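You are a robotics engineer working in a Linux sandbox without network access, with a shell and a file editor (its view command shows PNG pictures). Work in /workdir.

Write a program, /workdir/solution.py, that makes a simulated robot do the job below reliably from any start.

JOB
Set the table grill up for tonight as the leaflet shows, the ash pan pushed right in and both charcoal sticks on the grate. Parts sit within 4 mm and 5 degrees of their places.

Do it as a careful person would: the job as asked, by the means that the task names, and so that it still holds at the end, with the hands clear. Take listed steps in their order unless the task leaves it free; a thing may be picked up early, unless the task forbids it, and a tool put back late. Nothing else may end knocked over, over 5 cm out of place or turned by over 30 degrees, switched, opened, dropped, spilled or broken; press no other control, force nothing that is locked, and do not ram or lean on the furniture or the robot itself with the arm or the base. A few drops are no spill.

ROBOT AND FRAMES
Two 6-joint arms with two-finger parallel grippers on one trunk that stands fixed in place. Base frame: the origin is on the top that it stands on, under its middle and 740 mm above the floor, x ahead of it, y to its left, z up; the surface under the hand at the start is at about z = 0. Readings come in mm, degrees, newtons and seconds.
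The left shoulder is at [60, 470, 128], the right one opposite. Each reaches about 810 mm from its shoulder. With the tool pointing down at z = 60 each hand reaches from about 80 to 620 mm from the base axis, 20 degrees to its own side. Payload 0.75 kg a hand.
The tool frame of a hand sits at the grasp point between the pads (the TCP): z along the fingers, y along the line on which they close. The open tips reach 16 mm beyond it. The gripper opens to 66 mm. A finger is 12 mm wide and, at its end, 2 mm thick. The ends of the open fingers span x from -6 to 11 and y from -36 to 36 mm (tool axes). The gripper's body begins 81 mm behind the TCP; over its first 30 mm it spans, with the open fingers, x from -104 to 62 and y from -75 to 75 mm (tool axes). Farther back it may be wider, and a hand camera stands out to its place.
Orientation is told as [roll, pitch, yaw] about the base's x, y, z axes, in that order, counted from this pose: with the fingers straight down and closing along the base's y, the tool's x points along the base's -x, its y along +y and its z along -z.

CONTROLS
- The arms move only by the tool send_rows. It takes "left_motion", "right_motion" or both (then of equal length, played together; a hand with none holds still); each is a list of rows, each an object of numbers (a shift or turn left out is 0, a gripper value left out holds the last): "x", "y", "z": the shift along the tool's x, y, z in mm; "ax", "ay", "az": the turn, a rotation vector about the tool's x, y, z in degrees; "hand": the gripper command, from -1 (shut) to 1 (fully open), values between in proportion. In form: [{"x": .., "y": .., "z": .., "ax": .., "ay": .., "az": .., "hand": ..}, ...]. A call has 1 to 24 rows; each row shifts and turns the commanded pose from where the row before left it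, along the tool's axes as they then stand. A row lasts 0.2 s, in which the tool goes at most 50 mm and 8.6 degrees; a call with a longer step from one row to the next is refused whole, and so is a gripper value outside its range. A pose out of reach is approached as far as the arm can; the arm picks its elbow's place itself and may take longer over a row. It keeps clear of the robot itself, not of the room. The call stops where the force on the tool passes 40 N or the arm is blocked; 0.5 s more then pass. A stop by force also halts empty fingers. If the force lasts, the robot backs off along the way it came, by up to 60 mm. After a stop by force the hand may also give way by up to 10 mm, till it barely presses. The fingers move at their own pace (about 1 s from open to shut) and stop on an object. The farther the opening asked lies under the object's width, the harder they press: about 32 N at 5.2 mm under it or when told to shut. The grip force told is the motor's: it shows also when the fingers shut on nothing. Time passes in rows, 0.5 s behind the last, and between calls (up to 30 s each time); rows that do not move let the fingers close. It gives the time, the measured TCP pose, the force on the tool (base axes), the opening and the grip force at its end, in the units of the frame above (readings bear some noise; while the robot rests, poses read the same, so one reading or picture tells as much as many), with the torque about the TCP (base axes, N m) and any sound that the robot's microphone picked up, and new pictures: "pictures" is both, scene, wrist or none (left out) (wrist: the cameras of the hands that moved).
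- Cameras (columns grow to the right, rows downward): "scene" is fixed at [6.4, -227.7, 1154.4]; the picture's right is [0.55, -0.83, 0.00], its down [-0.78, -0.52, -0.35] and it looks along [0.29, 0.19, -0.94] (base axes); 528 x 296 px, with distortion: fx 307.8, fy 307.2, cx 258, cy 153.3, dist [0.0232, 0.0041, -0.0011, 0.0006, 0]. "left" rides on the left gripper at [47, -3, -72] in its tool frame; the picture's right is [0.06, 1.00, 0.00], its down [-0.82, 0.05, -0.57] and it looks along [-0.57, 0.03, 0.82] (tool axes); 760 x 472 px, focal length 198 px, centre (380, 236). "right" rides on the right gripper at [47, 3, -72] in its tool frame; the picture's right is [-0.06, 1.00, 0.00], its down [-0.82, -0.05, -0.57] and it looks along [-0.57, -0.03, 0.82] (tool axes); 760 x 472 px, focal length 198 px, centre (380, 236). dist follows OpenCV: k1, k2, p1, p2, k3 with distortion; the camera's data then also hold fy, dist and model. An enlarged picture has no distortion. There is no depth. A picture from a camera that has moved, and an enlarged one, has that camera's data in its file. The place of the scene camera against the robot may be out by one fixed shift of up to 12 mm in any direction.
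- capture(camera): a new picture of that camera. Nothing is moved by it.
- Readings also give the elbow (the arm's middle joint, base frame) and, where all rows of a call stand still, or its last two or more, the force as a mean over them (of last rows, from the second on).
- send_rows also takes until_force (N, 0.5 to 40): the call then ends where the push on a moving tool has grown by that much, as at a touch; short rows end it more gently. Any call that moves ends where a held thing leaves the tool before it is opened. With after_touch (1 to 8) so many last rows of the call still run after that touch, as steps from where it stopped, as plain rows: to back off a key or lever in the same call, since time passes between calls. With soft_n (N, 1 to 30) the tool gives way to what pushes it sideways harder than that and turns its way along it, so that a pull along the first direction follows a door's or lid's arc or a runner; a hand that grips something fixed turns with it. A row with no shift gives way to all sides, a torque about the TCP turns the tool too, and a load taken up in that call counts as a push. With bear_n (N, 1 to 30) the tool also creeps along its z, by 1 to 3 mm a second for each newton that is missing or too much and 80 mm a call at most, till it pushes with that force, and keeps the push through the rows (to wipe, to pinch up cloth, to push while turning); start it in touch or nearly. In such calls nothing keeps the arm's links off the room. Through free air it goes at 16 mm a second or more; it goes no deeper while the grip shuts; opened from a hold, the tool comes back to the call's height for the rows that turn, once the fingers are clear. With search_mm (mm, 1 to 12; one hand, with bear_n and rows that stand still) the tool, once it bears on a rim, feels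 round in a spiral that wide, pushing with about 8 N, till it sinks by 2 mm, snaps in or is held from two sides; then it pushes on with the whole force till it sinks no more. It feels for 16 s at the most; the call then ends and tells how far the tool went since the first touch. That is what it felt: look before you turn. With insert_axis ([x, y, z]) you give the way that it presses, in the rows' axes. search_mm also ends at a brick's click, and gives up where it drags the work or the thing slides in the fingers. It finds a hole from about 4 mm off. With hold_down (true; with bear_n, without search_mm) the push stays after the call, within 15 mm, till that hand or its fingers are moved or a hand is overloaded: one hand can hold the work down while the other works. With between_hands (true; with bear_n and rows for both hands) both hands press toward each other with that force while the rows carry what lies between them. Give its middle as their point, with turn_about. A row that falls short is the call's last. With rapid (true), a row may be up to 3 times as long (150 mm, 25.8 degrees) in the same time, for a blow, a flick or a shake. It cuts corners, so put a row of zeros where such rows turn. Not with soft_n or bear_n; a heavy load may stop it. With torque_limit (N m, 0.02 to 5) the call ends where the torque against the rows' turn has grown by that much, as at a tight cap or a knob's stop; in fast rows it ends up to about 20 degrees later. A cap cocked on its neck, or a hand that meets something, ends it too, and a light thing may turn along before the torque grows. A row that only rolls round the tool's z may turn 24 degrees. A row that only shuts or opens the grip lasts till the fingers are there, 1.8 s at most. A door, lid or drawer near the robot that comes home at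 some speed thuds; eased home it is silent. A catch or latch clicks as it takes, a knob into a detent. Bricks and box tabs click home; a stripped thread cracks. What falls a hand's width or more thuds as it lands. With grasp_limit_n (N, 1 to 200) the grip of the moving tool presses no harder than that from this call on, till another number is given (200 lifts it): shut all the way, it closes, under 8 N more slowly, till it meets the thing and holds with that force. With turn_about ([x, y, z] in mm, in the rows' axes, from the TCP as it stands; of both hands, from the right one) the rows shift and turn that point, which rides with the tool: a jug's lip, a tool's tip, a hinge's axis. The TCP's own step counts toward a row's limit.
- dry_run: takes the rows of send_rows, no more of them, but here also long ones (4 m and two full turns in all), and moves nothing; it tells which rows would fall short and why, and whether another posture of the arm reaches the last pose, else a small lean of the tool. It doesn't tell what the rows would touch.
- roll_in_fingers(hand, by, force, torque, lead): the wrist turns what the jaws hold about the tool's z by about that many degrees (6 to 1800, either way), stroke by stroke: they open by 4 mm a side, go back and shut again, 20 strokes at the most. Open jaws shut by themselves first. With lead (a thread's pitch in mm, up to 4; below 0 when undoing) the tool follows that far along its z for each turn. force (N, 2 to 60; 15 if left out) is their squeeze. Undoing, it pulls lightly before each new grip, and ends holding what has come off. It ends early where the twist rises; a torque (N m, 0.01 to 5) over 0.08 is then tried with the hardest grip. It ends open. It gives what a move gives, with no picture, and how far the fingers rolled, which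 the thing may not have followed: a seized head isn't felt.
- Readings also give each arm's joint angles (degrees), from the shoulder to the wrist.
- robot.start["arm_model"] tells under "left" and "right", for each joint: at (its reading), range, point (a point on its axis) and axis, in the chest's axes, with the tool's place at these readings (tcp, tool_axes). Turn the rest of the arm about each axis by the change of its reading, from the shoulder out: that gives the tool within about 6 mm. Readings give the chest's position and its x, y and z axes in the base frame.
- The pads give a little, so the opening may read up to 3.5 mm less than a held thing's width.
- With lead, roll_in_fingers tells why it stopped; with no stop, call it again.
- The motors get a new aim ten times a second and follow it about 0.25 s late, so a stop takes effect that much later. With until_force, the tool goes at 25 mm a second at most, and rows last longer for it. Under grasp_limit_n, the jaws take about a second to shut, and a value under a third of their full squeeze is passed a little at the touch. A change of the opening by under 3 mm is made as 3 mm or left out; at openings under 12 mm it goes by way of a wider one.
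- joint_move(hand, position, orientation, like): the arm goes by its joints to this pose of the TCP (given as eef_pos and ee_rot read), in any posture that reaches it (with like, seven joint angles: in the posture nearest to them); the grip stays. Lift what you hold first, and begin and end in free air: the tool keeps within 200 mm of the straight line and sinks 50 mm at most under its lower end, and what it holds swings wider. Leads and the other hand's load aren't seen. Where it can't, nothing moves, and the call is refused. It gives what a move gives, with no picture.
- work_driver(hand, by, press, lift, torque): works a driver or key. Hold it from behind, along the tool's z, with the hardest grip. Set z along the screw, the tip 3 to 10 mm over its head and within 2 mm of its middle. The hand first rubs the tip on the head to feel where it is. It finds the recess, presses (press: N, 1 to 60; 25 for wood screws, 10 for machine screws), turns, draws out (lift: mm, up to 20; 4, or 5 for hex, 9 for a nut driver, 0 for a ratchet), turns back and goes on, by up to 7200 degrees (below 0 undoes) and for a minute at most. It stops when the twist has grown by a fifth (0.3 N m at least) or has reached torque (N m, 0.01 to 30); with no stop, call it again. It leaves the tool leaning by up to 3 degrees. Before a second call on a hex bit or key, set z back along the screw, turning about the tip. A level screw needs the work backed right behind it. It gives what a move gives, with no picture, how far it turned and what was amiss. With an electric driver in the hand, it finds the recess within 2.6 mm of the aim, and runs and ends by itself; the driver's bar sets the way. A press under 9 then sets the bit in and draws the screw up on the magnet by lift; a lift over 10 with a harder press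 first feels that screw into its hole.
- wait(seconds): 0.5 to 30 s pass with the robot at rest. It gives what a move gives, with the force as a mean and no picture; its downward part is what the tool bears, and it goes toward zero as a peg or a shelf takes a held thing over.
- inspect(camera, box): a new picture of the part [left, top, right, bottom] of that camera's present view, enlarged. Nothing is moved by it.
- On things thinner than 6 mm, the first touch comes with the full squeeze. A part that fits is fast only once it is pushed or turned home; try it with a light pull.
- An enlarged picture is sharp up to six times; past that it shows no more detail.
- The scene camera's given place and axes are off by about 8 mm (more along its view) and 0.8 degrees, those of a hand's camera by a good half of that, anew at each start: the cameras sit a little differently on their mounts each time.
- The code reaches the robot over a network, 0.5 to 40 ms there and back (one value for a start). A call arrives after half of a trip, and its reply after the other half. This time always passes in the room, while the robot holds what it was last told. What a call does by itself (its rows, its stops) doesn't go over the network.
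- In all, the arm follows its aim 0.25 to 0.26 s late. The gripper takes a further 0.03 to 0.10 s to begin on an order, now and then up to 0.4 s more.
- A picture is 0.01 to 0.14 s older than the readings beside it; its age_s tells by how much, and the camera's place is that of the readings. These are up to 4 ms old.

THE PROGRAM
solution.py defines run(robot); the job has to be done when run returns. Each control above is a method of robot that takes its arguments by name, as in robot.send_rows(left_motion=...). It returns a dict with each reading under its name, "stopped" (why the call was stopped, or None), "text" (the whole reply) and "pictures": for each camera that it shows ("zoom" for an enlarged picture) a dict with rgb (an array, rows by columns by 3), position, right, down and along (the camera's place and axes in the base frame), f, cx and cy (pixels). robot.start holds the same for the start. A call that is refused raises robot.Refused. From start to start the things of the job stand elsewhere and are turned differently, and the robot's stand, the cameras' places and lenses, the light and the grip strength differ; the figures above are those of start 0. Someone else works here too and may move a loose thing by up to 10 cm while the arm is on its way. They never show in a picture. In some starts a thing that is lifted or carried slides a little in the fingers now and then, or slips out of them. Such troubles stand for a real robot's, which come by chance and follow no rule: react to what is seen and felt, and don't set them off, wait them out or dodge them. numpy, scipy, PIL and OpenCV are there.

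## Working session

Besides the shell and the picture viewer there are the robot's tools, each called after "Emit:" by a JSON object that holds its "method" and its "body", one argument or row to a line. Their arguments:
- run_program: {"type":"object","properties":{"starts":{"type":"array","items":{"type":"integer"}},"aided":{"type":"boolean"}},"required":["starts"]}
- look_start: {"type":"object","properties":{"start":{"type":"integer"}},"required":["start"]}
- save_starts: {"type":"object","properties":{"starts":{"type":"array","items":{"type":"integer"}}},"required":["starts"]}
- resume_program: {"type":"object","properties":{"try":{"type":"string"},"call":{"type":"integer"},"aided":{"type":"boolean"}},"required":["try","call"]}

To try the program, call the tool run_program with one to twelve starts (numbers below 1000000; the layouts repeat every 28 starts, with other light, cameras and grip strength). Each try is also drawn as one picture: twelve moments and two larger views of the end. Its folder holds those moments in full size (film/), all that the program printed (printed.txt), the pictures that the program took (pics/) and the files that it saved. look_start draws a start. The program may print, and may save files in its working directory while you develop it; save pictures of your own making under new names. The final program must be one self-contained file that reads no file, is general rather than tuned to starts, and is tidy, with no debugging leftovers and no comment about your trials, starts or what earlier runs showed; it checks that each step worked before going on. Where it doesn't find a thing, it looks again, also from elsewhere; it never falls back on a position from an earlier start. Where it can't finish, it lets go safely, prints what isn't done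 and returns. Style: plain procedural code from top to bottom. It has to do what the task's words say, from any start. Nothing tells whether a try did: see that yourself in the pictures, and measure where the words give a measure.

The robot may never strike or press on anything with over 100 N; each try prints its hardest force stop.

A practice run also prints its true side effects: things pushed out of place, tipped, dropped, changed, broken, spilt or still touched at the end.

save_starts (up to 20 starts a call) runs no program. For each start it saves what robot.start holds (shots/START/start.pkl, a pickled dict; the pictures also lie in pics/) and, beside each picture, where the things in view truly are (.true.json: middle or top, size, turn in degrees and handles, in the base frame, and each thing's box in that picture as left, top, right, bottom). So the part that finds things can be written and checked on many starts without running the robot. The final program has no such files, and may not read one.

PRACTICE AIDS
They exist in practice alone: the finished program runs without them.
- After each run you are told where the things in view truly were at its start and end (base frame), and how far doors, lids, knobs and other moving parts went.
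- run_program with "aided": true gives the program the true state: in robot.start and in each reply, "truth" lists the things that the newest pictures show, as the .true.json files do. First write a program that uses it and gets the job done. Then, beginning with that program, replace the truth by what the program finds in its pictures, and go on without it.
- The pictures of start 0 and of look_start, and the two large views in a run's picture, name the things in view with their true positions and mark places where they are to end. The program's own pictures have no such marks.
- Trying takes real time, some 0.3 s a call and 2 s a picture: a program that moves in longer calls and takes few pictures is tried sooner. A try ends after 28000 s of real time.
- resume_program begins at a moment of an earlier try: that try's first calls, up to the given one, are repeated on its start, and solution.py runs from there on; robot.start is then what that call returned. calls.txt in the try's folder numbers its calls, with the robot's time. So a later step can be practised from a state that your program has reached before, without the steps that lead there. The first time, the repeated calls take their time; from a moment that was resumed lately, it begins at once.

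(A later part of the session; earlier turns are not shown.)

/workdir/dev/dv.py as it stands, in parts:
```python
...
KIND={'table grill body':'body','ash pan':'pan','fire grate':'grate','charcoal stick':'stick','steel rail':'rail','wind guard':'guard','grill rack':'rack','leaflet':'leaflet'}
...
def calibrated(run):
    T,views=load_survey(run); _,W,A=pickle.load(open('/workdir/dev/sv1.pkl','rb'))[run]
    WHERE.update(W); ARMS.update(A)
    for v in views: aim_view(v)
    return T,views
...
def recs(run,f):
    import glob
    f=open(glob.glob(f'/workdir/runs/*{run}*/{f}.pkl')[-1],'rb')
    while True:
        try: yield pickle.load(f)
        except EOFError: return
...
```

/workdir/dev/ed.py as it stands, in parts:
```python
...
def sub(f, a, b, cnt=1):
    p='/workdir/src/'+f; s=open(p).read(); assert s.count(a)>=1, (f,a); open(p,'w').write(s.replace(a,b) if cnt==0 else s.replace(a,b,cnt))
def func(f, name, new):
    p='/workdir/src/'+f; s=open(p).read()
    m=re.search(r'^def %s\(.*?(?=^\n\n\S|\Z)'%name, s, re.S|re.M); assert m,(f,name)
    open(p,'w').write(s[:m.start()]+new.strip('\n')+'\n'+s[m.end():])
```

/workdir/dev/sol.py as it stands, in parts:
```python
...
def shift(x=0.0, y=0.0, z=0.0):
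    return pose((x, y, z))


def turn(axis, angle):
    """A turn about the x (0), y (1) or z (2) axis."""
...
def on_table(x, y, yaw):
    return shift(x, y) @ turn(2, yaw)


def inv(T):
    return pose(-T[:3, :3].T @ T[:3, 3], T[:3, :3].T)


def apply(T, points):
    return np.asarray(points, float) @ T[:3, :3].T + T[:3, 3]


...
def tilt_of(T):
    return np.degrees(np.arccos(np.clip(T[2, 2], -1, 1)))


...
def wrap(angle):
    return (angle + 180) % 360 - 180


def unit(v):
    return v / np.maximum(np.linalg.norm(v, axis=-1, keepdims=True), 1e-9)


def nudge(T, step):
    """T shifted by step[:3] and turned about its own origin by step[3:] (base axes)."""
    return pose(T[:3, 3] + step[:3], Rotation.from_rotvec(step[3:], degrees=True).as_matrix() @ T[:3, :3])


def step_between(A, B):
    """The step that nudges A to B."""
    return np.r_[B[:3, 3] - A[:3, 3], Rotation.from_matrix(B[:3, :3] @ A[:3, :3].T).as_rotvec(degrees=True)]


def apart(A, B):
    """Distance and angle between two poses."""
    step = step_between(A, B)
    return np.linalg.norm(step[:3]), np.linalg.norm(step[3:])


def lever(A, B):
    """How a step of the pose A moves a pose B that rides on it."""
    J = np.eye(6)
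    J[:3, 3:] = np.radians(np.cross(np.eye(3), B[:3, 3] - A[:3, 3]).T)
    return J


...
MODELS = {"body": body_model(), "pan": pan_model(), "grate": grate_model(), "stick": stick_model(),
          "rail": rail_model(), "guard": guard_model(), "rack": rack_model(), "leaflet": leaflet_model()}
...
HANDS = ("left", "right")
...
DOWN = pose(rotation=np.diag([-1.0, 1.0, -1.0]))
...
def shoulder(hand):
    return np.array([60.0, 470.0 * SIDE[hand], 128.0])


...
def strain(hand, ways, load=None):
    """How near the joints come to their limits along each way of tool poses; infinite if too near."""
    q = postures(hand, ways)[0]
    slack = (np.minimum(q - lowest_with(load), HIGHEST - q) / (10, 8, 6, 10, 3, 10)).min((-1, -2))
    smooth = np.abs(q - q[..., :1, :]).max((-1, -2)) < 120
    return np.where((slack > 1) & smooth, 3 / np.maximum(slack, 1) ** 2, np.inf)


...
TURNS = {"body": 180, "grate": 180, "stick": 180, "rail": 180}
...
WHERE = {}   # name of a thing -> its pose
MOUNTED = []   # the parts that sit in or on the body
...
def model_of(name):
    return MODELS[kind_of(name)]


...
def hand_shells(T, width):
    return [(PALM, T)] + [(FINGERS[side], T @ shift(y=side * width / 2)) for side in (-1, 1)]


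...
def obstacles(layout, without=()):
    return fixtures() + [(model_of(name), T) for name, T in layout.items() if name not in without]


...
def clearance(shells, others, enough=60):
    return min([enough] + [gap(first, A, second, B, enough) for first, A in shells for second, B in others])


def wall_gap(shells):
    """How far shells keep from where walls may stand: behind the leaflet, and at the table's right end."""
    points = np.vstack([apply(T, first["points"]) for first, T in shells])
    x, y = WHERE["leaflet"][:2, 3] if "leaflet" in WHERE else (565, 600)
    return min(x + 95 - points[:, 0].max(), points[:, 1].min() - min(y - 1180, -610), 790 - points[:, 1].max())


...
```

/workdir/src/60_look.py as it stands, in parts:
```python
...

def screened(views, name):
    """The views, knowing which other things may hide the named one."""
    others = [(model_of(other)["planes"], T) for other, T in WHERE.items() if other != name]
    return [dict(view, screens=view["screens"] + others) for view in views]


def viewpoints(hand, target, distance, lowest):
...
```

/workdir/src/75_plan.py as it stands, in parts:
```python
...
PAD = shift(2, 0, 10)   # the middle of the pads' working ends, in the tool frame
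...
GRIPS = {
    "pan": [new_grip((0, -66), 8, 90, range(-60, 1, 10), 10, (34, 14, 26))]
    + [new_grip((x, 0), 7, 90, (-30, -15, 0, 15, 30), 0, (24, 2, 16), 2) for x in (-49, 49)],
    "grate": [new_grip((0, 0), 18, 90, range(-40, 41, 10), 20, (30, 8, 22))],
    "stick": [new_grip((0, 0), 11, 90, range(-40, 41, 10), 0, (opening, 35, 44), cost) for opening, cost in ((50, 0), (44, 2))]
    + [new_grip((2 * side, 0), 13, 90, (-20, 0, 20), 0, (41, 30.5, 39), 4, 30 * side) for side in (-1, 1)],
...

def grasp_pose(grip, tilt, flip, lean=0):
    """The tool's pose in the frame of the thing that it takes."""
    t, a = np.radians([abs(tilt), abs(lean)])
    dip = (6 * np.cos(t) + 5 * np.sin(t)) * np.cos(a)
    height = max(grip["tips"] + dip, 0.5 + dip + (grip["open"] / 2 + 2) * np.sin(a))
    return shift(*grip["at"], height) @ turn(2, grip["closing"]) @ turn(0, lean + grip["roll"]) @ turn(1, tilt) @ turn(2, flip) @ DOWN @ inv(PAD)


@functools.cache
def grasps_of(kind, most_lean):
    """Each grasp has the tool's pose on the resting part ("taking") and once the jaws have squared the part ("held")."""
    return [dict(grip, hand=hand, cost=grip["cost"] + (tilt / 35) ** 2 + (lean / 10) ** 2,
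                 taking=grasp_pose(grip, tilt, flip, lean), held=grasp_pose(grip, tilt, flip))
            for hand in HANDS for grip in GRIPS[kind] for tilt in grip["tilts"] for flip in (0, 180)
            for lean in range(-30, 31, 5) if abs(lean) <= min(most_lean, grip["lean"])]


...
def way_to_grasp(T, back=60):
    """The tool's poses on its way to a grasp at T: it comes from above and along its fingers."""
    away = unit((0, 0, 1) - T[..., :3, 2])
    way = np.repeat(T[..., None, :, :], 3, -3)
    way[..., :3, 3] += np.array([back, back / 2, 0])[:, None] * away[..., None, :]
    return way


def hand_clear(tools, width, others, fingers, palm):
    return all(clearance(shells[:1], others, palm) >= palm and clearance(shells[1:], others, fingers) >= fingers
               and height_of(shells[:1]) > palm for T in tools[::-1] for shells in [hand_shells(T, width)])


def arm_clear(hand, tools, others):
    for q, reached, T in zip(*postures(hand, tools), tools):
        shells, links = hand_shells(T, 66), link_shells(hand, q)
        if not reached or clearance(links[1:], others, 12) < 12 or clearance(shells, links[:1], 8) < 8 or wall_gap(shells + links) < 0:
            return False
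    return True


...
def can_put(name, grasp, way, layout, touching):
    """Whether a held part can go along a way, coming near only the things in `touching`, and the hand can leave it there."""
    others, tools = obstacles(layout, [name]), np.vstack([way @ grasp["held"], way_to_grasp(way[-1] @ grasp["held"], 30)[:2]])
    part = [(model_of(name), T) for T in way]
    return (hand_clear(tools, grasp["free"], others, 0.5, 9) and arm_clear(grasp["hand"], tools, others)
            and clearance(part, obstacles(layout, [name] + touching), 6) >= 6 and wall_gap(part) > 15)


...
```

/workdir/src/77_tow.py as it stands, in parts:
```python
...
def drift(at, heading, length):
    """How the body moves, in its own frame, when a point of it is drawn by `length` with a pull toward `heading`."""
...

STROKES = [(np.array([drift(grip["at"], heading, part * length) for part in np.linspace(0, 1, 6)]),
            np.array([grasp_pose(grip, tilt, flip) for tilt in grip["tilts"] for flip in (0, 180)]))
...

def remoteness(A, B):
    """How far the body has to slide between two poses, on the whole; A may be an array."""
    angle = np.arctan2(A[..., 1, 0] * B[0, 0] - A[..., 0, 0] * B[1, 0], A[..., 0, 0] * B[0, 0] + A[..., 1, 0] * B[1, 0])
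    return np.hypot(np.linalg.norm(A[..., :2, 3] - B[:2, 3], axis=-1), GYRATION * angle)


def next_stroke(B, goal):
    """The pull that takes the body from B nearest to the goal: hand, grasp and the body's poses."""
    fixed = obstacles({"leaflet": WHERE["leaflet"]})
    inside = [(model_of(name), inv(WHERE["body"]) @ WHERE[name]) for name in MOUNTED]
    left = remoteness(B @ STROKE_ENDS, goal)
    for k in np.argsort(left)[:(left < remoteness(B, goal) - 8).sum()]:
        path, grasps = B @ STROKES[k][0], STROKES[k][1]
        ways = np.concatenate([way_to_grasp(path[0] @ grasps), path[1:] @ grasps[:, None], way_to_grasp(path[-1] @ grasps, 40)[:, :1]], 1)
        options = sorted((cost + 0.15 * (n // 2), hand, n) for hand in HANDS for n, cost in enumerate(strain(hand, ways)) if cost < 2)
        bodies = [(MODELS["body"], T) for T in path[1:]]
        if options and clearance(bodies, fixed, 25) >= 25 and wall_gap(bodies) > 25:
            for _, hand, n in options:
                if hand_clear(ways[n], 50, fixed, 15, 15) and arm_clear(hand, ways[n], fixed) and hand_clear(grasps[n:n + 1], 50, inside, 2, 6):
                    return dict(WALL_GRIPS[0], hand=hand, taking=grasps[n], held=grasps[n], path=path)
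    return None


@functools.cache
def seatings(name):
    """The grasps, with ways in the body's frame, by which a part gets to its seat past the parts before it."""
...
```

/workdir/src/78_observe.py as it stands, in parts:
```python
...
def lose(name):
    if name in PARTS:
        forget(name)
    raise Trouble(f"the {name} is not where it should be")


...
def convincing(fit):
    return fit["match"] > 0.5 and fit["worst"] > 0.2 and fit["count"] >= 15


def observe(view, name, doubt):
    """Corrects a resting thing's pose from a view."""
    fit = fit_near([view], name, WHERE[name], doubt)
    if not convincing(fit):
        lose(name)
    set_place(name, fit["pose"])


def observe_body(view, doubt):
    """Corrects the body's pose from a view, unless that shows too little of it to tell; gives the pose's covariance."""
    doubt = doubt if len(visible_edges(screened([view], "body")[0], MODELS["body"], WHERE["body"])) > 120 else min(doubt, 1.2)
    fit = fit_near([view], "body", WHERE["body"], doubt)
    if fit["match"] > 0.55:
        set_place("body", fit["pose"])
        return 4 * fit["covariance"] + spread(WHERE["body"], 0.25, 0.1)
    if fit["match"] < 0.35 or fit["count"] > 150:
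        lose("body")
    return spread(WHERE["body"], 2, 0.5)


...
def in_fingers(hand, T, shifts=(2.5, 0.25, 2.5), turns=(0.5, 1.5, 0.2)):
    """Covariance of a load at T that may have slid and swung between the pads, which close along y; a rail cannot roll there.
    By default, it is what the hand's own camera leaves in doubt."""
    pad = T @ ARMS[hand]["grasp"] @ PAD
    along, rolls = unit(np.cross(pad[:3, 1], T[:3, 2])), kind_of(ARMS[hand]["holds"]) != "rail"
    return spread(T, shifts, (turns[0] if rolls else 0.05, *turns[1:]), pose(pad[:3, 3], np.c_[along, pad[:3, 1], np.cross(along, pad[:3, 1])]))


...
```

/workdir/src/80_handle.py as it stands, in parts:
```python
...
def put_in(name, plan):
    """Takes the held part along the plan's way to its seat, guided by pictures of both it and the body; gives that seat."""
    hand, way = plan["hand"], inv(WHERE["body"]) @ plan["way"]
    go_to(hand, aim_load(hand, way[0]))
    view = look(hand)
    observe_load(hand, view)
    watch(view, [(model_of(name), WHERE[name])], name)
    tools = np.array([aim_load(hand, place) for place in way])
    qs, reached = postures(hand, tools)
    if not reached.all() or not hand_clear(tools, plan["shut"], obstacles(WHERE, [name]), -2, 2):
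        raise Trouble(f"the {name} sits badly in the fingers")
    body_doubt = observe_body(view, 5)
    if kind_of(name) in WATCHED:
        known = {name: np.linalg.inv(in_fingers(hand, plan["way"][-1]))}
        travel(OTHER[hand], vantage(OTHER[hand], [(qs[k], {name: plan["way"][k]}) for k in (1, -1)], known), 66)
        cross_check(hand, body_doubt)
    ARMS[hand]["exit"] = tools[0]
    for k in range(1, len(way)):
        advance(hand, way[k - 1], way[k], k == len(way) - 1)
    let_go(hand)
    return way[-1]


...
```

```bash
cd /workdir/dev; export OMP_NUM_THREADS=1 OPENBLAS_NUM_THREADS=1; cat > /tmp/e4.py <<'E'
import sys; sys.path.insert(0,'/workdir/dev')
from ed import *
func('60_look.py','screened','''
def screened(views, name):
    """The views, knowing which other things may hide the named one. From near by, a camera sees through the rack."""
    return [dict(view, screens=view["screens"] + [(model_of(other)["planes"], T) for other, T in WHERE.items()
                                                  if other != name and (other != "rack" or apart(view["camera"], T)[0] > 200)]) for view in views]
''')
sub('78_observe.py','''    if fit["match"] < 0.35 or fit["count"] > 150:''','''    if fit["count"] > (40 if fit["match"] < 0.35 else 150):''')
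sub('78_observe.py','''    if not convincing(fit):
        lose(name)
    set_place''','''    if not convincing(fit) and (name != "body" or fit["match"] < 0.6):
        lose(name)
    set_place''')
func('75_plan.py','grasp_pose','''
def grasp_pose(grip, tilt, flip, lean=0):
    """The tool's pose in the frame of the thing that it takes. Leaning, it keeps its lower finger off the table."""
    t, a = np.radians([abs(tilt), abs(lean)])
    dip = (6 * np.cos(t) + 5 * np.sin(t)) * np.cos(a)
    back = max(0, 0.5 + (grip["open"] / 2 + 2) * np.sin(a) - grip["tips"]) / np.cos(a)
    return (shift(*grip["at"], grip["tips"] + dip) @ turn(2, grip["closing"]) @ turn(0, lean + grip["roll"]) @ shift(z=back)
            @ turn(1, tilt) @ turn(2, flip) @ DOWN @ inv(PAD))
''')
sub('75_plan.py','''    """The tool's poses on its way to a grasp at T: it comes from above and along its fingers."""
    away = unit((0, 0, 1) - T[..., :3, 2])''','''    """The tool's poses on its way to a grasp at T: it comes from above and along its fingers, in their plane."""
    away = unit((0, 0, 1) - T[..., 2:3, 1] * T[..., :3, 1] - T[..., :3, 2])''')
sub('75_plan.py','''def arm_clear(''','''def finger_room(name):
    """How far the fingers keep from everything while they put a part in."""
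    return 5 if name == "pan" else 0.5


def arm_clear(''')
sub('75_plan.py','grasp["free"], others, 0.5, 9)','grasp["free"], others, finger_room(name), 9)')
sub('77_tow.py','grasp["free"], others, 0.5, 9)','grasp["free"], others, finger_room(name), 9)')
sub('80_handle.py','obstacles(WHERE, [name]), -2, 2)','obstacles(WHERE, [name]), finger_room(name) - 2.5, 2)')
sub('80_handle.py','''        known = {name: np.linalg.inv(in_fingers(hand, plan["way"][-1]))}
''','''        J = lever(WHERE["body"], plan["way"][-1])
        known = {name: np.linalg.inv(in_fingers(hand, plan["way"][-1]) + J @ body_doubt @ J.T)}
''')
s=open('/workdir/src/77_tow.py').read()
a=s.index('STROKES = ['); b=s.index('def remoteness')
s=s[:a]+'''def wall_grasps(grip):
    """The tool's poses for a grip on the body's wall at which the fingers clear the other walls."""
    return np.array([T for tilt in grip["tilts"] for flip in (0, 180) for T in [grasp_pose(grip, tilt, flip)]
                     if hand_clear(way_to_grasp(T), grip["open"], [(MODELS["body"], np.eye(4))], 6, 10)])


STROKES = [{"path": np.array([drift(grip["at"], heading, part * length) for part in np.linspace(0, 1, 6)]),
            "grasps": grasps, "pull": on_table(*grip["at"], heading)}
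           for grip in WALL_GRIPS for grasps in [wall_grasps(grip)] for heading in range(0, 360, 20) for length in (30, 60, 100, 140)]
STROKE_ENDS = np.array([stroke["path"][-1] for stroke in STROKES])


'''+s[b:]
open('/workdir/src/77_tow.py','w').write(s)
func('77_tow.py','next_stroke','''
def next_stroke(B, goal):
    """The pull that takes the body from B nearest to the goal: hand, grasp and the body's poses.
    An arm's first joint is weak, so the line of the pull should pass near its axis."""
    fixed = obstacles({"leaflet": WHERE["leaflet"]})
    inside = [(model_of(name), inv(WHERE["body"]) @ WHERE[name]) for name in MOUNTED]
    left = remoteness(B @ STROKE_ENDS, goal)
    for most_lever, k in itertools.product((360, np.inf), np.argsort(left)[:(left < remoteness(B, goal) - 8).sum()]):
        path, grasps = B @ STROKES[k]["path"], STROKES[k]["grasps"]
        hands = [hand for hand in HANDS if all(abs(apply(inv(T @ STROKES[k]["pull"]), shoulder(hand))[1]) < most_lever for T in path[::5])]
        ways = np.concatenate([way_to_grasp(path[0] @ grasps), path[1:] @ grasps[:, None], way_to_grasp(path[-1] @ grasps, 40)[:, :1]], 1)
        options = sorted((cost + tilt_of(grasps[n] @ DOWN) / 100, hand, n) for hand in hands for n, cost in enumerate(strain(hand, ways)) if cost < 2)
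        bodies = [(MODELS["body"], T) for T in path[1:]]
        if options and clearance(bodies, fixed, 25) >= 25 and wall_gap(bodies) > 25:
            for _, hand, n in options:
                if hand_clear(ways[n], 50, fixed, 15, 15) and arm_clear(hand, ways[n], fixed) and hand_clear(grasps[n:n + 1], 50, inside, 2, 6):
                    return dict(WALL_GRIPS[0], hand=hand, taking=grasps[n], held=grasps[n], path=path)
    return None
''')
E
python3 /tmp/e4.py; cd ..; ./mk.sh; cd dev; python3 - <<'E'
from dv import *
print([len(wall_grasps(g)) for g in WALL_GRIPS])
for kind in GRIPS:
    if kind=='tipped guard': continue
    worst={}
    for g in grasps_of(kind,30):
        if g['hand']!='left': continue
        T=g['taking']; W=way_to_grasp(T); ts=[nudge(W[1],step_between(W[1],W[2])*t) for t in np.linspace(0,1,11)]
        c=min(clearance(hand_shells(t,g['open'])[1:],[(MODELS[kind],np.eye(4))]) for t in ts)
        key=(g['at'],g['open'],round(np.degrees(np.arcsin(abs(T[2,1])))))
        worst[key]=min(worst.get(key,99),round(float(c),1))
    print(kind,worst)
E
(python3 pl2.py $(seq 0 13) > /tmp/pl.txt 2>&1 &) ; python3 pl2.py $(seq 14 27) > /tmp/pl_b.txt; sleep 10; cat /tmp/pl.txt /tmp/pl_b.txt
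```

```text
[7, 7, 6, 6, 6, 6, 6, 6]
pan {((0, -66), 34, 10): 1.4, ((0, -66), 34, 5): 2.6, ((0, -66), 34, 0): 3.1, ((-49, 0), 24, 0): -11.0, ((49, 0), 24, 0): -11.0}
grate {((0, 0), 30, 20): 4.1, ((0, 0), 30, 15): 5.5, ((0, 0), 30, 10): 7.0, ((0, 0), 30, 5): 8.0, ((0, 0), 30, 0): 7.9}
stick {((0, 0), 50, 0): 6.1, ((0, 0), 44, 0): 3.5, ((-2, 0), 41, 30): 4.0, ((2, 0), 41, 30): 4.0}
rail {((0, 0), 26, 30): 3.0, ((0, 0), 26, 25): 3.2, ((0, 0), 26, 20): 3.5, ((0, 0), 26, 15): 4.0, ((0, 0), 26, 10): 4.2, ((0, 0), 26, 5): 4.8, ((0, 0), 26, 0): 5.5}
guard {((0, 28.6), 30, 30): 3.7, ((0, 28.6), 30, 25): 4.6, ((0, 28.6), 30, 20): 6.1, ((0, 28.6), 30, 15): 7.7, ((0, 28.6), 30, 10): 9.2, ((0, 28.6), 30, 5): 11.1, ((0, 28.6), 30, 0): 12.4}
rack {((0, -6), 32, 0): -1.3}
0 (182,87,-92) sti>R rai>R towl(228,66,-116) pan>R pan:l gra:l sti>R sti:r sti>R sti:l rai:r rai:r gua:r rac:l 13s
1 (241,20,122) pan>R pan:l gra:l sti:r sti:r rai:l rai:r gua:r rac:l 1s
2 (556,-102,29) rai>R5 towr(461,-182,10) gua>R pan>R pan:r gra>L gra:r sti:r sti:r rai:r rai:r gua:r rac>L rac:r 5s
3 (499,115,177) rai>L towl(359,122,177) towl(340,25,-178) towr(315,16,177) pan>Rs pan:l gra:l sti>R sti:r sti:r rai:l rai:r gua:r rac:l 5s
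4 (578,-90,152) rac>L towr(440,-116,149) towl(346,-35,169) pan>Rs pan:l gra:l sti:r sti:r rai:r rai:r gua:r rac:l 4s
5 (297,-35,-28) sti>R pan>Rs pan:r gra:l sti:r sti:r rai:r rai:r gua>R gua:l rac:l 1s
6 (213,34,155) pan>R5 pan:l gra:l sti:r sti:r rai:r rai:r gua:r rac:l 1s
7 (391,-74,-11) pan>Rs pan:r gra>L gra:r sti:r sti:r rai:r rai:r gua>R gua:r rac>L rac:r 1s
8 (409,6,117) rai>R rac>L towl(329,45,149) towr(262,-26,144) pan>Rs pan:l gra:l sti>R sti:r sti:r rai:r rai:r gua:r rac:l 5s
9 (514,-64,25) towr(409,-82,-4) towl(366,-40,-3) pan>Rs pan:r gra>L gra:r sti:r sti:r rai:r rai:r gua:r rac:l 4s
14 (385,172,-91) pan>R pan:l gra:l sti:l sti>R sti:l rai:l rai>L25 rai:l gua:l rac:l 2s
15 (267,97,-5) sti>R pan:r gra:l sti:r sti:r rai:r rai>R20 rai:l gua>R gua:l rac:l 2s
16 (470,16,173) sti>R towl(395,38,-166) pan>Rs pan:l gra:l sti:r sti>R sti:l rai>R25 rai:r rai:r gua:r rac:l 4s
17 (603,203,-154) rai>L towl(466,233,-151) towl(481,223,-158) pan>R pan:l gra:l sti:l sti>R sti:l rai:l rai:l gua>R15 gua:l rac:l 5s
18 (429,213,146) gua>R25 towl(416,227,153) pan:l gra:l sti:l sti>R sti:l rai:l rai>R rai:l gua:l rac:l 4s
19 (389,-56,-21) sti>R pan>Rs pan:r gra>L gra:r sti:r sti:r rai:r rai:r gua>R gua:l rac>L rac:r 2s
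20 (320,-54,-6) pan>Rs pan:r gra:l sti:r sti:r rai:r rai:r gua>R gua:r rac>L rac:l 1s
21 (490,-132,-168) towr(431,-144,-167) pan>Rs pan:l gra>L gra:r sti:r sti:r rai:r rai:r gua:r rac>L rac:r 5s
22 (475,102,83) pan>R sti>L rai>R rai>R gua>R towr(374,4,85) rai>R towr(277,-58,60) pan:r gra:l sti:l sti:r rai:r rai:r gua:r rac:l 5s
23 (220,-21,23) pan>Rs pan:r gra:l sti:r sti>R sti:r rai>R15 rai:r rai:r gua>R5 gua:r rac:l 2s
24 (222,-29,98) towl(192,-8,112) pan>R10 pan:l gra:l sti:r sti:r rai:r rai:r gua:r rac:l 3s
25 (438,214,-170) pan>R pan:l gra:l sti:l sti>R sti:l rai:l rai:l gua>R gua:l rac:l 1s
26 (374,-89,-28) sti>R pan>Rs pan:r gra>L gra:r sti:r sti:r rai:r rai>R20 rai:r gua>R gua:l rac>L rac:r 2s
27 (395,-59,-4) pan>R pan:r gra>L gra:r sti:r sti:r rai:r rai:r gua:r rac:l 1s
```

```bash
cd /workdir; tail -4 /tmp/pl.txt; for d in runs/00* runs/01* runs/020* runs/021*; do rm -rf $d/pics $d/film; done; du -sh runs
```

```text
10 (344,89,-86) towl(315,107,-100) pan>R pan:l gra:l sti:l sti>R sti:l rai:r rai:r gua:r rac:l 12s
11 (389,-17,179) pan>R10 pan:l gra:l sti:r sti:r rai:r rai:r gua:r rac:l 1s
12 (243,-79,127) pan>Rs pan:l gra>L gra:r sti:r sti:r rai:r rai:r gua:r rac>L rac:r 1s
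13 (408,32,-1) sti>R pan:r gra:l sti:r sti>R sti:l rai:r rai>L15 rai:l gua>R15 gua:l rac:l 2s
3.9G	runs
```

Emit:
{"method": "run_program", "body": {
  "starts": [118,135,138,140,143,148,157,162,142,164],
  "aided": true
}}

```text
start 118: the program ran to its end; ended at 1216 s after 647 calls; force stops 0; side effects: none; picture: runs/026_start118/film.png
truly, at the start (base frame, mm): table grill body middle [213.0, 34.0, 73.0], turned 155.0 degrees; ash pan middle [117.0, -298.0, 17.0], turned -103.0 degrees; fire grate middle [465.0, 270.0, 20.0], turned -92.0 degrees; charcoal stick middle [275.0, -195.0, 16.0], turned -111.0 degrees; steel rail middle [369.0, -244.0, 7.0], turned 102.0 degrees; charcoal stick middle [439.0, -429.0, 16.0], turned 111.0 degrees; steel rail middle [480.0, -159.0, 7.0], turned -64.0 degrees; wind guard middle [617.0, -254.0, 30.0], turned -96.0 degrees; grill rack middle [242.0, 278.0, 12.0], turned -173.0 degrees; leaflet middle [667.0, 283.0, 133.0], turned -90.0 degrees
truly, at the end (base frame, mm): table grill body middle [213.0, 34.0, 73.0], turned 155.0 degrees; ash pan middle [228.0, 62.0, 45.0], turned 155.0 degrees; fire grate middle [212.0, 34.0, 78.0], turned 155.0 degrees; charcoal stick middle [264.0, 10.0, 82.0], turned -25.0 degrees; steel rail middle [197.0, 0.0, 124.0], turned -25.0 degrees; charcoal stick middle [162.0, 59.0, 82.0], turned 155.0 degrees; steel rail middle [229.0, 68.0, 124.0], turned -26.0 degrees; wind guard middle [194.0, -5.0, 155.0], turned 155.0 degrees; grill rack middle [227.0, 64.0, 131.0], turned 154.0 degrees
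Trying again: the stick 2 is not where it should be.
Trying again: the body is not where it should be.
Trying again: the body is not where it should be.
Trying again: the body is not where it should be.
The grill is set up.

start 135: the program ran to its end; ended at 1064 s after 589 calls; force stops 0; side effects: none; picture: runs/026_start135/film.png
truly, at the start (base frame, mm): table grill body middle [220.0, -21.0, 73.0], turned 23.0 degrees; ash pan middle [240.0, -403.0, 17.0], turned -100.0 degrees; fire grate middle [481.0, 227.0, 20.0], turned -87.0 degrees; charcoal stick middle [246.0, -281.0, 16.0], turned -68.0 degrees; steel rail middle [607.0, -118.0, 7.0], turned -37.0 degrees; charcoal stick middle [200.0, -550.0, 16.0], turned 14.0 degrees; steel rail middle [413.0, -273.0, 7.0], turned -88.0 degrees; wind guard middle [626.0, -372.0, 30.0], turned -106.0 degrees; grill rack middle [222.0, 281.0, 12.0], turned 171.0 degrees; leaflet middle [669.0, 272.0, 133.0], turned -88.0 degrees
truly, at the end (base frame, mm): table grill body middle [220.0, -21.0, 73.0], turned 23.0 degrees; ash pan middle [233.0, -50.0, 45.0], turned 23.0 degrees; fire grate middle [219.0, -21.0, 78.0], turned -157.0 degrees; charcoal stick middle [168.0, -44.0, 82.0], turned 24.0 degrees; steel rail middle [204.0, 12.0, 124.0], turned 24.0 degrees; charcoal stick middle [271.0, -1.0, 82.0], turned -156.0 degrees; steel rail middle [234.0, -56.0, 124.0], turned -157.0 degrees; wind guard middle [202.0, 18.0, 155.0], turned 23.0 degrees; grill rack middle [233.0, -53.0, 131.0], turned 23.0 degrees
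Trying again: the stick 1 is not where it should be.
Trying again: out of the right arm's reach.
The grill is set up.

start 138: the program ran to its end; ended at 915 s after 541 calls; force stops 0; side effects: none; picture: runs/026_start138/film.png
truly, at the start (base frame, mm): table grill body middle [374.0, -89.0, 73.0], turned -28.0 degrees; ash pan middle [274.0, -395.0, 17.0], turned -93.0 degrees; fire grate middle [467.0, 227.0, 20.0], turned -104.0 degrees; charcoal stick middle [379.0, -270.0, 16.0], turned 91.0 degrees; steel rail middle [471.0, -385.0, 7.0], turned -88.0 degrees; charcoal stick middle [335.0, -501.0, 16.0], turned 80.0 degrees; steel rail middle [611.0, -131.0, 7.0], turned 112.0 degrees; wind guard middle [545.0, -385.0, 30.0], turned -93.0 degrees; grill rack middle [258.0, 261.0, 12.0], turned -2.0 degrees; leaflet middle [667.0, 279.0, 133.0], turned -88.0 degrees
truly, at the end (base frame, mm): table grill body middle [374.0, -89.0, 73.0], turned -28.0 degrees; ash pan middle [360.0, -117.0, 45.0], turned -28.0 degrees; fire grate middle [374.0, -90.0, 78.0], turned 151.0 degrees; charcoal stick middle [423.0, -116.0, 82.0], turned -29.0 degrees; steel rail middle [392.0, -55.0, 124.0], turned 151.0 degrees; charcoal stick middle [324.0, -63.0, 82.0], turned 152.0 degrees; steel rail middle [356.0, -121.0, 124.0], turned 151.0 degrees; wind guard middle [396.0, -51.0, 155.0], turned -28.0 degrees; grill rack middle [360.0, -119.0, 131.0], turned -28.0 degrees
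The grill is set up.

start 140: the program ran to its end; ended at 1053 s after 611 calls; force stops 0; side effects: none; picture: runs/026_start140/film.png
truly, at the start (base frame, mm): table grill body middle [182.0, 87.0, 73.0], turned -92.0 degrees; ash pan middle [132.0, -275.0, 17.0], turned 145.0 degrees; fire grate middle [491.0, 63.0, 20.0], turned -159.0 degrees; charcoal stick middle [224.0, -108.0, 16.0], turned -104.0 degrees; steel rail middle [324.0, -89.0, 7.0], turned 103.0 degrees; charcoal stick middle [251.0, -451.0, 16.0], turned -154.0 degrees; steel rail middle [397.0, -183.0, 7.0], turned -82.0 degrees; wind guard middle [519.0, -202.0, 30.0], turned -63.0 degrees; grill rack middle [264.0, 373.0, 12.0], turned -124.0 degrees; leaflet middle [586.0, 434.0, 133.0], turned -82.0 degrees
truly, at the end (base frame, mm): table grill body middle [230.0, 70.0, 73.0], turned -118.0 degrees; ash pan middle [202.0, 83.0, 45.0], turned -118.0 degrees; fire grate middle [231.0, 72.0, 78.0], turned -118.0 degrees; charcoal stick middle [257.0, 119.0, 82.0], turned -118.0 degrees; steel rail middle [198.0, 87.0, 124.0], turned 62.0 degrees; charcoal stick middle [205.0, 20.0, 82.0], turned -118.0 degrees; steel rail middle [263.0, 53.0, 124.0], turned -118.0 degrees; wind guard middle [269.0, 49.0, 155.0], turned -118.0 degrees; grill rack middle [201.0, 85.0, 131.0], turned -118.0 degrees; leaflet middle [586.0, 434.0, 133.0], turned -82.0 degrees
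Trying again: the stick 1 does not sit as it should.
The grill is set up.

start 143: the program ran to its end; ended at 984 s after 589 calls; force stops 0; side effects: none; picture: runs/026_start143/film.png
truly, at the start (base frame, mm): table grill body middle [499.0, 115.0, 73.0], turned 177.0 degrees; ash pan middle [171.0, -251.0, 17.0], turned -100.0 degrees; fire grate middle [462.0, 334.0, 20.0], turned -93.0 degrees; charcoal stick middle [279.0, -132.0, 16.0], turned 99.0 degrees; steel rail middle [258.0, 26.0, 7.0], turned -55.0 degrees; charcoal stick middle [271.0, -432.0, 16.0], turned 22.0 degrees; steel rail middle [415.0, -267.0, 7.0], turned -86.0 degrees; wind guard middle [552.0, -189.0, 30.0], turned -78.0 degrees; grill rack middle [277.0, 346.0, 12.0], turned -5.0 degrees; leaflet middle [629.0, 430.0, 133.0], turned -90.0 degrees
truly, at the end (base frame, mm): table grill body middle [299.0, 29.0, 73.0], turned 179.0 degrees; ash pan middle [301.0, 60.0, 45.0], turned 179.0 degrees; fire grate middle [298.0, 28.0, 78.0], turned 179.0 degrees; charcoal stick middle [243.0, 28.0, 82.0], turned 179.0 degrees; steel rail middle [300.0, 66.0, 124.0], turned -1.0 degrees; charcoal stick middle [356.0, 27.0, 82.0], turned -1.0 degrees; steel rail middle [299.0, -8.0, 124.0], turned -1.0 degrees; wind guard middle [298.0, -15.0, 155.0], turned 179.0 degrees; grill rack middle [300.0, 62.0, 131.0], turned 179.0 degrees
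The grill is set up.

start 148: the program ran to its end; ended at 1402 s after 795 calls; force stops 0; side effects: none; picture: runs/026_start148/film.png
truly, at the start (base frame, mm): table grill body middle [409.0, 6.0, 73.0], turned 117.0 degrees; ash pan middle [-35.0, -232.0, 17.0], turned 19.0 degrees; fire grate middle [412.0, 292.0, 20.0], turned -90.0 degrees; charcoal stick middle [153.0, -139.0, 16.0], turned -116.0 degrees; steel rail middle [259.0, -159.0, 7.0], turned -88.0 degrees; charcoal stick middle [223.0, -444.0, 16.0], turned 102.0 degrees; steel rail middle [367.0, -281.0, 7.0], turned -96.0 degrees; wind guard middle [466.0, -292.0, 30.0], turned -80.0 degrees; grill rack middle [240.0, 276.0, 12.0], turned 179.0 degrees; leaflet middle [576.0, 396.0, 133.0], turned -90.0 degrees
truly, at the end (base frame, mm): table grill body middle [344.0, 53.0, 73.0], turned 156.0 degrees; ash pan middle [359.0, 81.0, 45.0], turned 156.0 degrees; fire grate middle [344.0, 54.0, 78.0], turned 156.0 degrees; charcoal stick middle [293.0, 76.0, 82.0], turned 156.0 degrees; steel rail middle [359.0, 88.0, 124.0], turned -24.0 degrees; charcoal stick middle [396.0, 30.0, 82.0], turned -24.0 degrees; steel rail middle [328.0, 19.0, 124.0], turned -24.0 degrees; wind guard middle [326.0, 13.0, 155.0], turned 156.0 degrees; grill rack middle [358.0, 83.0, 131.0], turned 156.0 degrees; leaflet middle [576.0, 396.0, 133.0], turned -90.0 degrees
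Trying again: the rail 1 is not where it should be.
Trying again: no free way for the right arm.
Trying again: the rack does not sit as it should.
Trying again: the body is not where it should be.
The grill is set up.

start 157: the program ran to its end; ended at 910 s after 531 calls; force stops 0; side effects: none; picture: runs/026_start157/film.png
truly, at the start (base frame, mm): table grill body middle [603.0, 203.0, 73.0], turned -154.0 degrees; ash pan middle [222.0, -98.0, 17.0], turned -77.0 degrees; fire grate middle [457.0, 484.0, 20.0], turned -69.0 degrees; charcoal stick middle [253.0, 16.0, 16.0], turned -87.0 degrees; steel rail middle [374.0, 196.0, 7.0], turned -98.0 degrees; charcoal stick middle [432.0, -264.0, 16.0], turned -117.0 degrees; steel rail middle [466.0, -52.0, 7.0], turned -86.0 degrees; wind guard middle [590.0, -95.0, 30.0], turned -88.0 degrees; grill rack middle [172.0, 180.0, 12.0], turned -81.0 degrees; leaflet middle [662.0, 593.0, 133.0], turned -92.0 degrees
truly, at the end (base frame, mm): table grill body middle [506.0, 234.0, 73.0], turned -149.0 degrees; ash pan middle [490.0, 262.0, 45.0], turned -149.0 degrees; fire grate middle [506.0, 235.0, 78.0], turned -149.0 degrees; charcoal stick middle [553.0, 263.0, 82.0], turned -149.0 degrees; steel rail middle [526.0, 203.0, 124.0], turned -149.0 degrees; charcoal stick middle [457.0, 205.0, 82.0], turned 31.0 degrees; steel rail middle [488.0, 267.0, 124.0], turned 31.0 degrees; wind guard middle [527.0, 197.0, 155.0], turned -149.0 degrees; grill rack middle [488.0, 262.0, 131.0], turned -149.0 degrees
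Trying again: the rail 2 is not where it should be.
The grill is set up.

start 162: the program ran to its end; ended at 1225 s after 725 calls; force stops 3, the hardest at 40 N; side effects: none; picture: runs/026_start162/film.png
truly, at the start (base frame, mm): table grill body middle [475.0, 102.0, 73.0], turned 83.0 degrees; ash pan middle [156.0, -202.0, 17.0], turned -104.0 degrees; fire grate middle [397.0, 369.0, 20.0], turned 90.0 degrees; charcoal stick middle [110.0, 31.0, 16.0], turned -125.0 degrees; steel rail middle [284.0, -175.0, 7.0], turned 96.0 degrees; charcoal stick middle [343.0, -373.0, 16.0], turned 148.0 degrees; steel rail middle [421.0, -172.0, 7.0], turned -87.0 degrees; wind guard middle [515.0, -190.0, 30.0], turned -101.0 degrees; grill rack middle [169.0, 275.0, 12.0], turned -57.0 degrees; leaflet middle [566.0, 467.0, 133.0], turned -88.0 degrees
truly, at the end (base frame, mm): table grill body middle [334.0, 4.0, 73.0], turned 22.0 degrees; ash pan middle [347.0, -24.0, 45.0], turned 22.0 degrees; fire grate middle [335.0, 3.0, 78.0], turned 22.0 degrees; charcoal stick middle [282.0, -17.0, 82.0], turned -159.0 degrees; steel rail middle [321.0, 39.0, 124.0], turned 22.0 degrees; charcoal stick middle [387.0, 25.0, 82.0], turned 21.0 degrees; steel rail middle [347.0, -30.0, 124.0], turned 22.0 degrees; wind guard middle [318.0, 45.0, 155.0], turned 22.0 degrees; grill rack middle [345.0, -27.0, 131.0], turned 21.0 degrees; leaflet middle [566.0, 467.0, 133.0], turned -88.0 degrees
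Trying again: the guard is not where it should be.
The grill is set up.

start 142: the program ran to its end; ended at 1148 s after 704 calls; force stops 0; side effects: none; picture: runs/026_start142/film.png
truly, at the start (base frame, mm): table grill body middle [556.0, -102.0, 73.0], turned 30.0 degrees; ash pan middle [300.0, -395.0, 17.0], turned -98.0 degrees; fire grate middle [471.0, 225.0, 20.0], turned -85.0 degrees; charcoal stick middle [194.0, -217.0, 16.0], turned -89.0 degrees; steel rail middle [332.0, -77.0, 7.0], turned -99.0 degrees; charcoal stick middle [239.0, -608.0, 16.0], turned 66.0 degrees; steel rail middle [650.0, -376.0, 7.0], turned -130.0 degrees; wind guard middle [500.0, -408.0, 30.0], turned -88.0 degrees; grill rack middle [205.0, 206.0, 12.0], turned -58.0 degrees; leaflet middle [655.0, 257.0, 133.0], turned -92.0 degrees
truly, at the end (base frame, mm): table grill body middle [465.0, -188.0, 73.0], turned 9.0 degrees; ash pan middle [471.0, -219.0, 45.0], turned 9.0 degrees; fire grate middle [468.0, -189.0, 78.0], turned -170.0 degrees; charcoal stick middle [412.0, -198.0, 82.0], turned 10.0 degrees; steel rail middle [473.0, -225.0, 124.0], turned 10.0 degrees; charcoal stick middle [522.0, -178.0, 82.0], turned 9.0 degrees; steel rail middle [460.0, -151.0, 124.0], turned -171.0 degrees; wind guard middle [459.0, -145.0, 155.0], turned 9.0 degrees; grill rack middle [472.0, -223.0, 131.0], turned 10.0 degrees
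Trying again: the right arm was stopped in row 6 (right hand): the held thing left the tool.
Trying again: the left arm was stopped in row 5 (left hand): the held thing left the tool.
The grill is set up.

start 164: the program ran to its end; ended at 770 s after 455 calls; force stops 0; side effects: none; picture: runs/026_start164/film.png
truly, at the start (base frame, mm): table grill body middle [222.0, -29.0, 73.0], turned 98.0 degrees; ash pan middle [274.0, -391.0, 17.0], turned -96.0 degrees; fire grate middle [510.0, 151.0, 20.0], turned -92.0 degrees; charcoal stick middle [295.0, -221.0, 16.0], turned -95.0 degrees; steel rail middle [243.0, -608.0, 7.0], turned -169.0 degrees; charcoal stick middle [469.0, -519.0, 16.0], turned -132.0 degrees; steel rail middle [648.0, -301.0, 7.0], turned 120.0 degrees; wind guard middle [469.0, -304.0, 30.0], turned -76.0 degrees; grill rack middle [206.0, 277.0, 12.0], turned -142.0 degrees; leaflet middle [679.0, 280.0, 133.0], turned -90.0 degrees
truly, at the end (base frame, mm): table grill body middle [198.0, -8.0, 73.0], turned 115.0 degrees; ash pan middle [228.0, 4.0, 45.0], turned 115.0 degrees; fire grate middle [199.0, -9.0, 78.0], turned 115.0 degrees; charcoal stick middle [223.0, -59.0, 82.0], turned -65.0 degrees; steel rail middle [165.0, -22.0, 124.0], turned -65.0 degrees; charcoal stick middle [175.0, 43.0, 82.0], turned 115.0 degrees; steel rail middle [232.0, 9.0, 124.0], turned -65.0 degrees; wind guard middle [158.0, -26.0, 155.0], turned 115.0 degrees; grill rack middle [229.0, 6.0, 131.0], turned 115.0 degrees
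The grill is set up.
```

```bash
cd /workdir/dev; export OMP_NUM_THREADS=1 OPENBLAS_NUM_THREADS=1; ls ../runs/026_start164; cat > score.py <<'E'
# score.py RUNPREFIX : true end offsets from the seats, in the body's frame
from dv import *
import glob,os
np.set_printoptions(precision=1,suppress=True,linewidth=220)
WANT={'pan':[(0,-30.4,45)],'grate':[(0,0,78)],'stick':[(56,0,82),(-56,0,82)],'rail':[(0,37,124),(0,-37,124)],'guard':[(0,43.4,155)],'rack':[(0,-34,131)]}
def score(things):
    b=[t for t in things if t[0]=='body'][0]; B=on_table(*b[1][:2],b[2]); out=[]
    for k,c,yaw in things:
        if k in WANT:
            d=min((apply(inv(B),c)-w for w in WANT[k]),key=np.linalg.norm); a=wrap(yaw-b[2]); a=wrap(2*a)/2 if k in TURNS else a
            out.append('%s %.1f,%.1f,%d/%d%s'%(k[:4],*d,a,' !!' if np.linalg.norm(d)>3.2 or abs(a)>3 else ''))
    return ' | '.join(out)+(' MISSING' if len(out)!=8 else '')
if __name__=='__main__':
  for run in sorted(glob.glob('/workdir/runs/%s*'%sys.argv[1])):
    end=pickle.load(open(run+'/end.pkl','rb'))[1]
    V=list(recs(os.path.basename(run),'views'))[-1]['truth']
    end=max((end or [],V or []),key=len)
    print(run[-3:],score([(KIND[t['name']],t['centre'],t['yaw']) for t in end if t['name'] in KIND]))
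E
python3 score.py 026; cd ../runs; for s in 118 135; do echo == $s; grep -n -B4 "TROUBLE" 026_start$s/log.txt | grep -v ease | cut -c1-150; done
```

```text
calls.txt
drives.pkl
end.pkl
film
film.png
fits.pkl
log.txt
pics
printed.txt
solution.py
views.pkl
118 pan -1.8,-1.3,0/0 | grat 0.9,0.4,0/0 | stic -0.4,0.2,0/0 | rail 0.1,0.6,0/0 | stic 0.8,-1.1,0/0 | rail -0.1,-0.6,0/-1 | guar 0.7,-0.0,0/0 | rack -0.0,0.9,0/-1
135 pan 0.6,-1.4,0/0 | grat -0.9,0.4,0/0 | stic -0.9,-0.9,0/1 | rail -1.8,-0.4,0/1 | stic -1.2,-1.5,0/1 | rail -0.8,-0.7,0/0 | guar -1.3,-0.5,0/0 | rack -0.5,-0.5,0/0
138 pan 0.8,-0.9,0/0 | grat 0.5,-0.9,0/-1 | stic -0.1,-0.8,0/-1 | rail -0.1,1.5,0/-1 | stic -0.4,-0.5,0/0 | rail -0.9,0.3,0/-1 | guar 1.6,0.5,0/0 | rack 1.7,0.9,0/0
140 pan 1.7,-0.4,0/0 | grat -2.2,-0.1,0/0 | stic 0.1,0.8,0/0 | rail 0.0,0.8,0/0 | stic -0.1,1.4,0/0 | rail -0.5,0.1,0/0 | guar 0.2,0.9,0/0 | rack 0.4,1.4,0/0
142 pan 1.1,-1.2,0/0 | grat 2.8,-1.5,0/1 | stic 2.1,-1.6,0/1 | rail 2.1,-0.8,0/1 | stic 1.9,1.0,0/0 | rail 0.8,0.3,0/0 | guar 0.8,0.0,0/0 | rack 1.4,-1.7,0/1
143 pan -1.5,-0.6,0/0 | grat 1.0,1.0,0/0 | stic -0.0,2.0,0/0 | rail -0.4,-0.0,0/0 | stic -1.0,1.0,0/0 | rail -0.6,-0.0,0/0 | guar 0.2,0.6,0/0 | rack -0.4,1.0,0/0
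148 pan -2.3,-1.3,0/0 | grat 0.4,-0.9,0/0 | stic -0.1,-0.3,0/0 | rail 0.5,-1.1,0/0 | stic -0.9,-0.1,0/0 | rail 0.8,0.6,0/0 | guar 0.2,0.5,0/0 | rack -0.6,0.9,0/0
157 pan -0.7,-1.8,0/0 | grat -0.5,-0.9,0/0 | stic 0.8,-0.7,0/0 | rail -1.2,-0.1,0/0 | stic 0.9,-0.4,0/0 | rail -1.6,-0.6,0/0 | guar 1.1,-0.9,0/0 | rack 1.0,0.7,0/0
162 pan 1.6,-0.4,0/0 | grat 0.6,-1.3,0/0 | stic -0.1,0.0,0/-1 | rail 1.1,0.3,0/0 | stic 1.0,-0.4,0/-1 | rail -0.7,0.6,0/0 | guar 0.5,0.6,0/0 | rack -1.4,1.1,0/-1
164 pan -1.8,-1.9,0/0 | grat -1.3,-0.5,0/0 | stic -0.8,-1.1,0/0 | rail 1.3,-1.2,0/0 | stic -0.1,-0.7,0/0 | rail 1.0,-1.0,0/0 | guar 0.6,0.5,0/0 | rack -0.4,-0.0,0/0
== 118
114-182 t383 observe stick 2 #50 0.79/0.81/191 [ 0.6 -0.6  1.3 -0.1  0.1 -0.3]
115-182 t383 observe rail 1 #50 0.92/0.85/182 [ 1.3 -1.7  1.2 -0.1  0.1 -0.2]
116-182 t383 observe guard #50 0.91/0.70/247 [-2.   2.1  1.7  0.1 -0.2 -0.1]
117-184 t385 observe stick 2 #51 0.02/0.00/191 [ 0.1 -0.1  0.1 -0.   0.   0. ]
118:184 t385 TROUBLE the stick 2 is not where it should be
--
290-398 t767 anchor body #117 0.72/0.44/294 [ -3.8 -14.9   7.   -0.5   0.3  -0.4]
291-398 t767 cross rack #117 0.60/0.18/419 [ 3.   9.4 -2.1  1.8  0.8 -0.2]
292-398 t767 at rack 0 [-0.2 12.5 -7.3  0.4  0.  -0.1] 8.2
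293-400 t770 observe body #118 0.53/0.37/232 [ 0.5 -6.9  0.4  0.8  0.5 -0.1]
294:400 t770 TROUBLE the body is not where it should be
--
346-470 t914 observe body #141 0.50/0.41/165 [ 1.1  4.8 -0.6 -1.4 -0.   0.4]
347:470 t914 TROUBLE the body is not where it should be
--
399-540 t1057 observe body #164 0.48/0.41/162 [-1.3  4.6 -1.  -1.4  0.   0.2]
400:540 t1057 TROUBLE the body is not where it should be
== 135
25-71 t193 plan pan right [ 0.   0.3 -0.9]
26-74 t201 observe pan #23 0.81/0.64/247 [ 0.   1.3 -0.3  0.4 -0.  -0.2]
27-74 t201 observe rail 1 #23 0.69/0.60/96 [-0.   1.6  0.6 -0.2  0.   0.3]
28-74 t201 observe stick 1 #23 0.14/0.00/125 [-0.3  0.1  0.1  0.   0.1  4.9]
29:74 t201 TROUBLE the stick 1 is not where it should be
--
288-436 t795 load guard #120 0.78/0.71/179 [ 2.2  0.2 -0.2 -0.  -2.8 -0.4]
289-437 t796 anchor body #121 0.76/0.74/480 [ 1.   0.9  0.7 -0.  -0.3 -0.1]
290-437 t796 cross guard #121 0.25/0.11/260 [-6.8 -2.4  1.  -0.6  3.   0.2]
291-437 t796 at guard 0 [ 4.1 -4.4  1.1  0.   2.7  0.1] 4.6
292:437 t796 TROUBLE out of the right arm's reach
```

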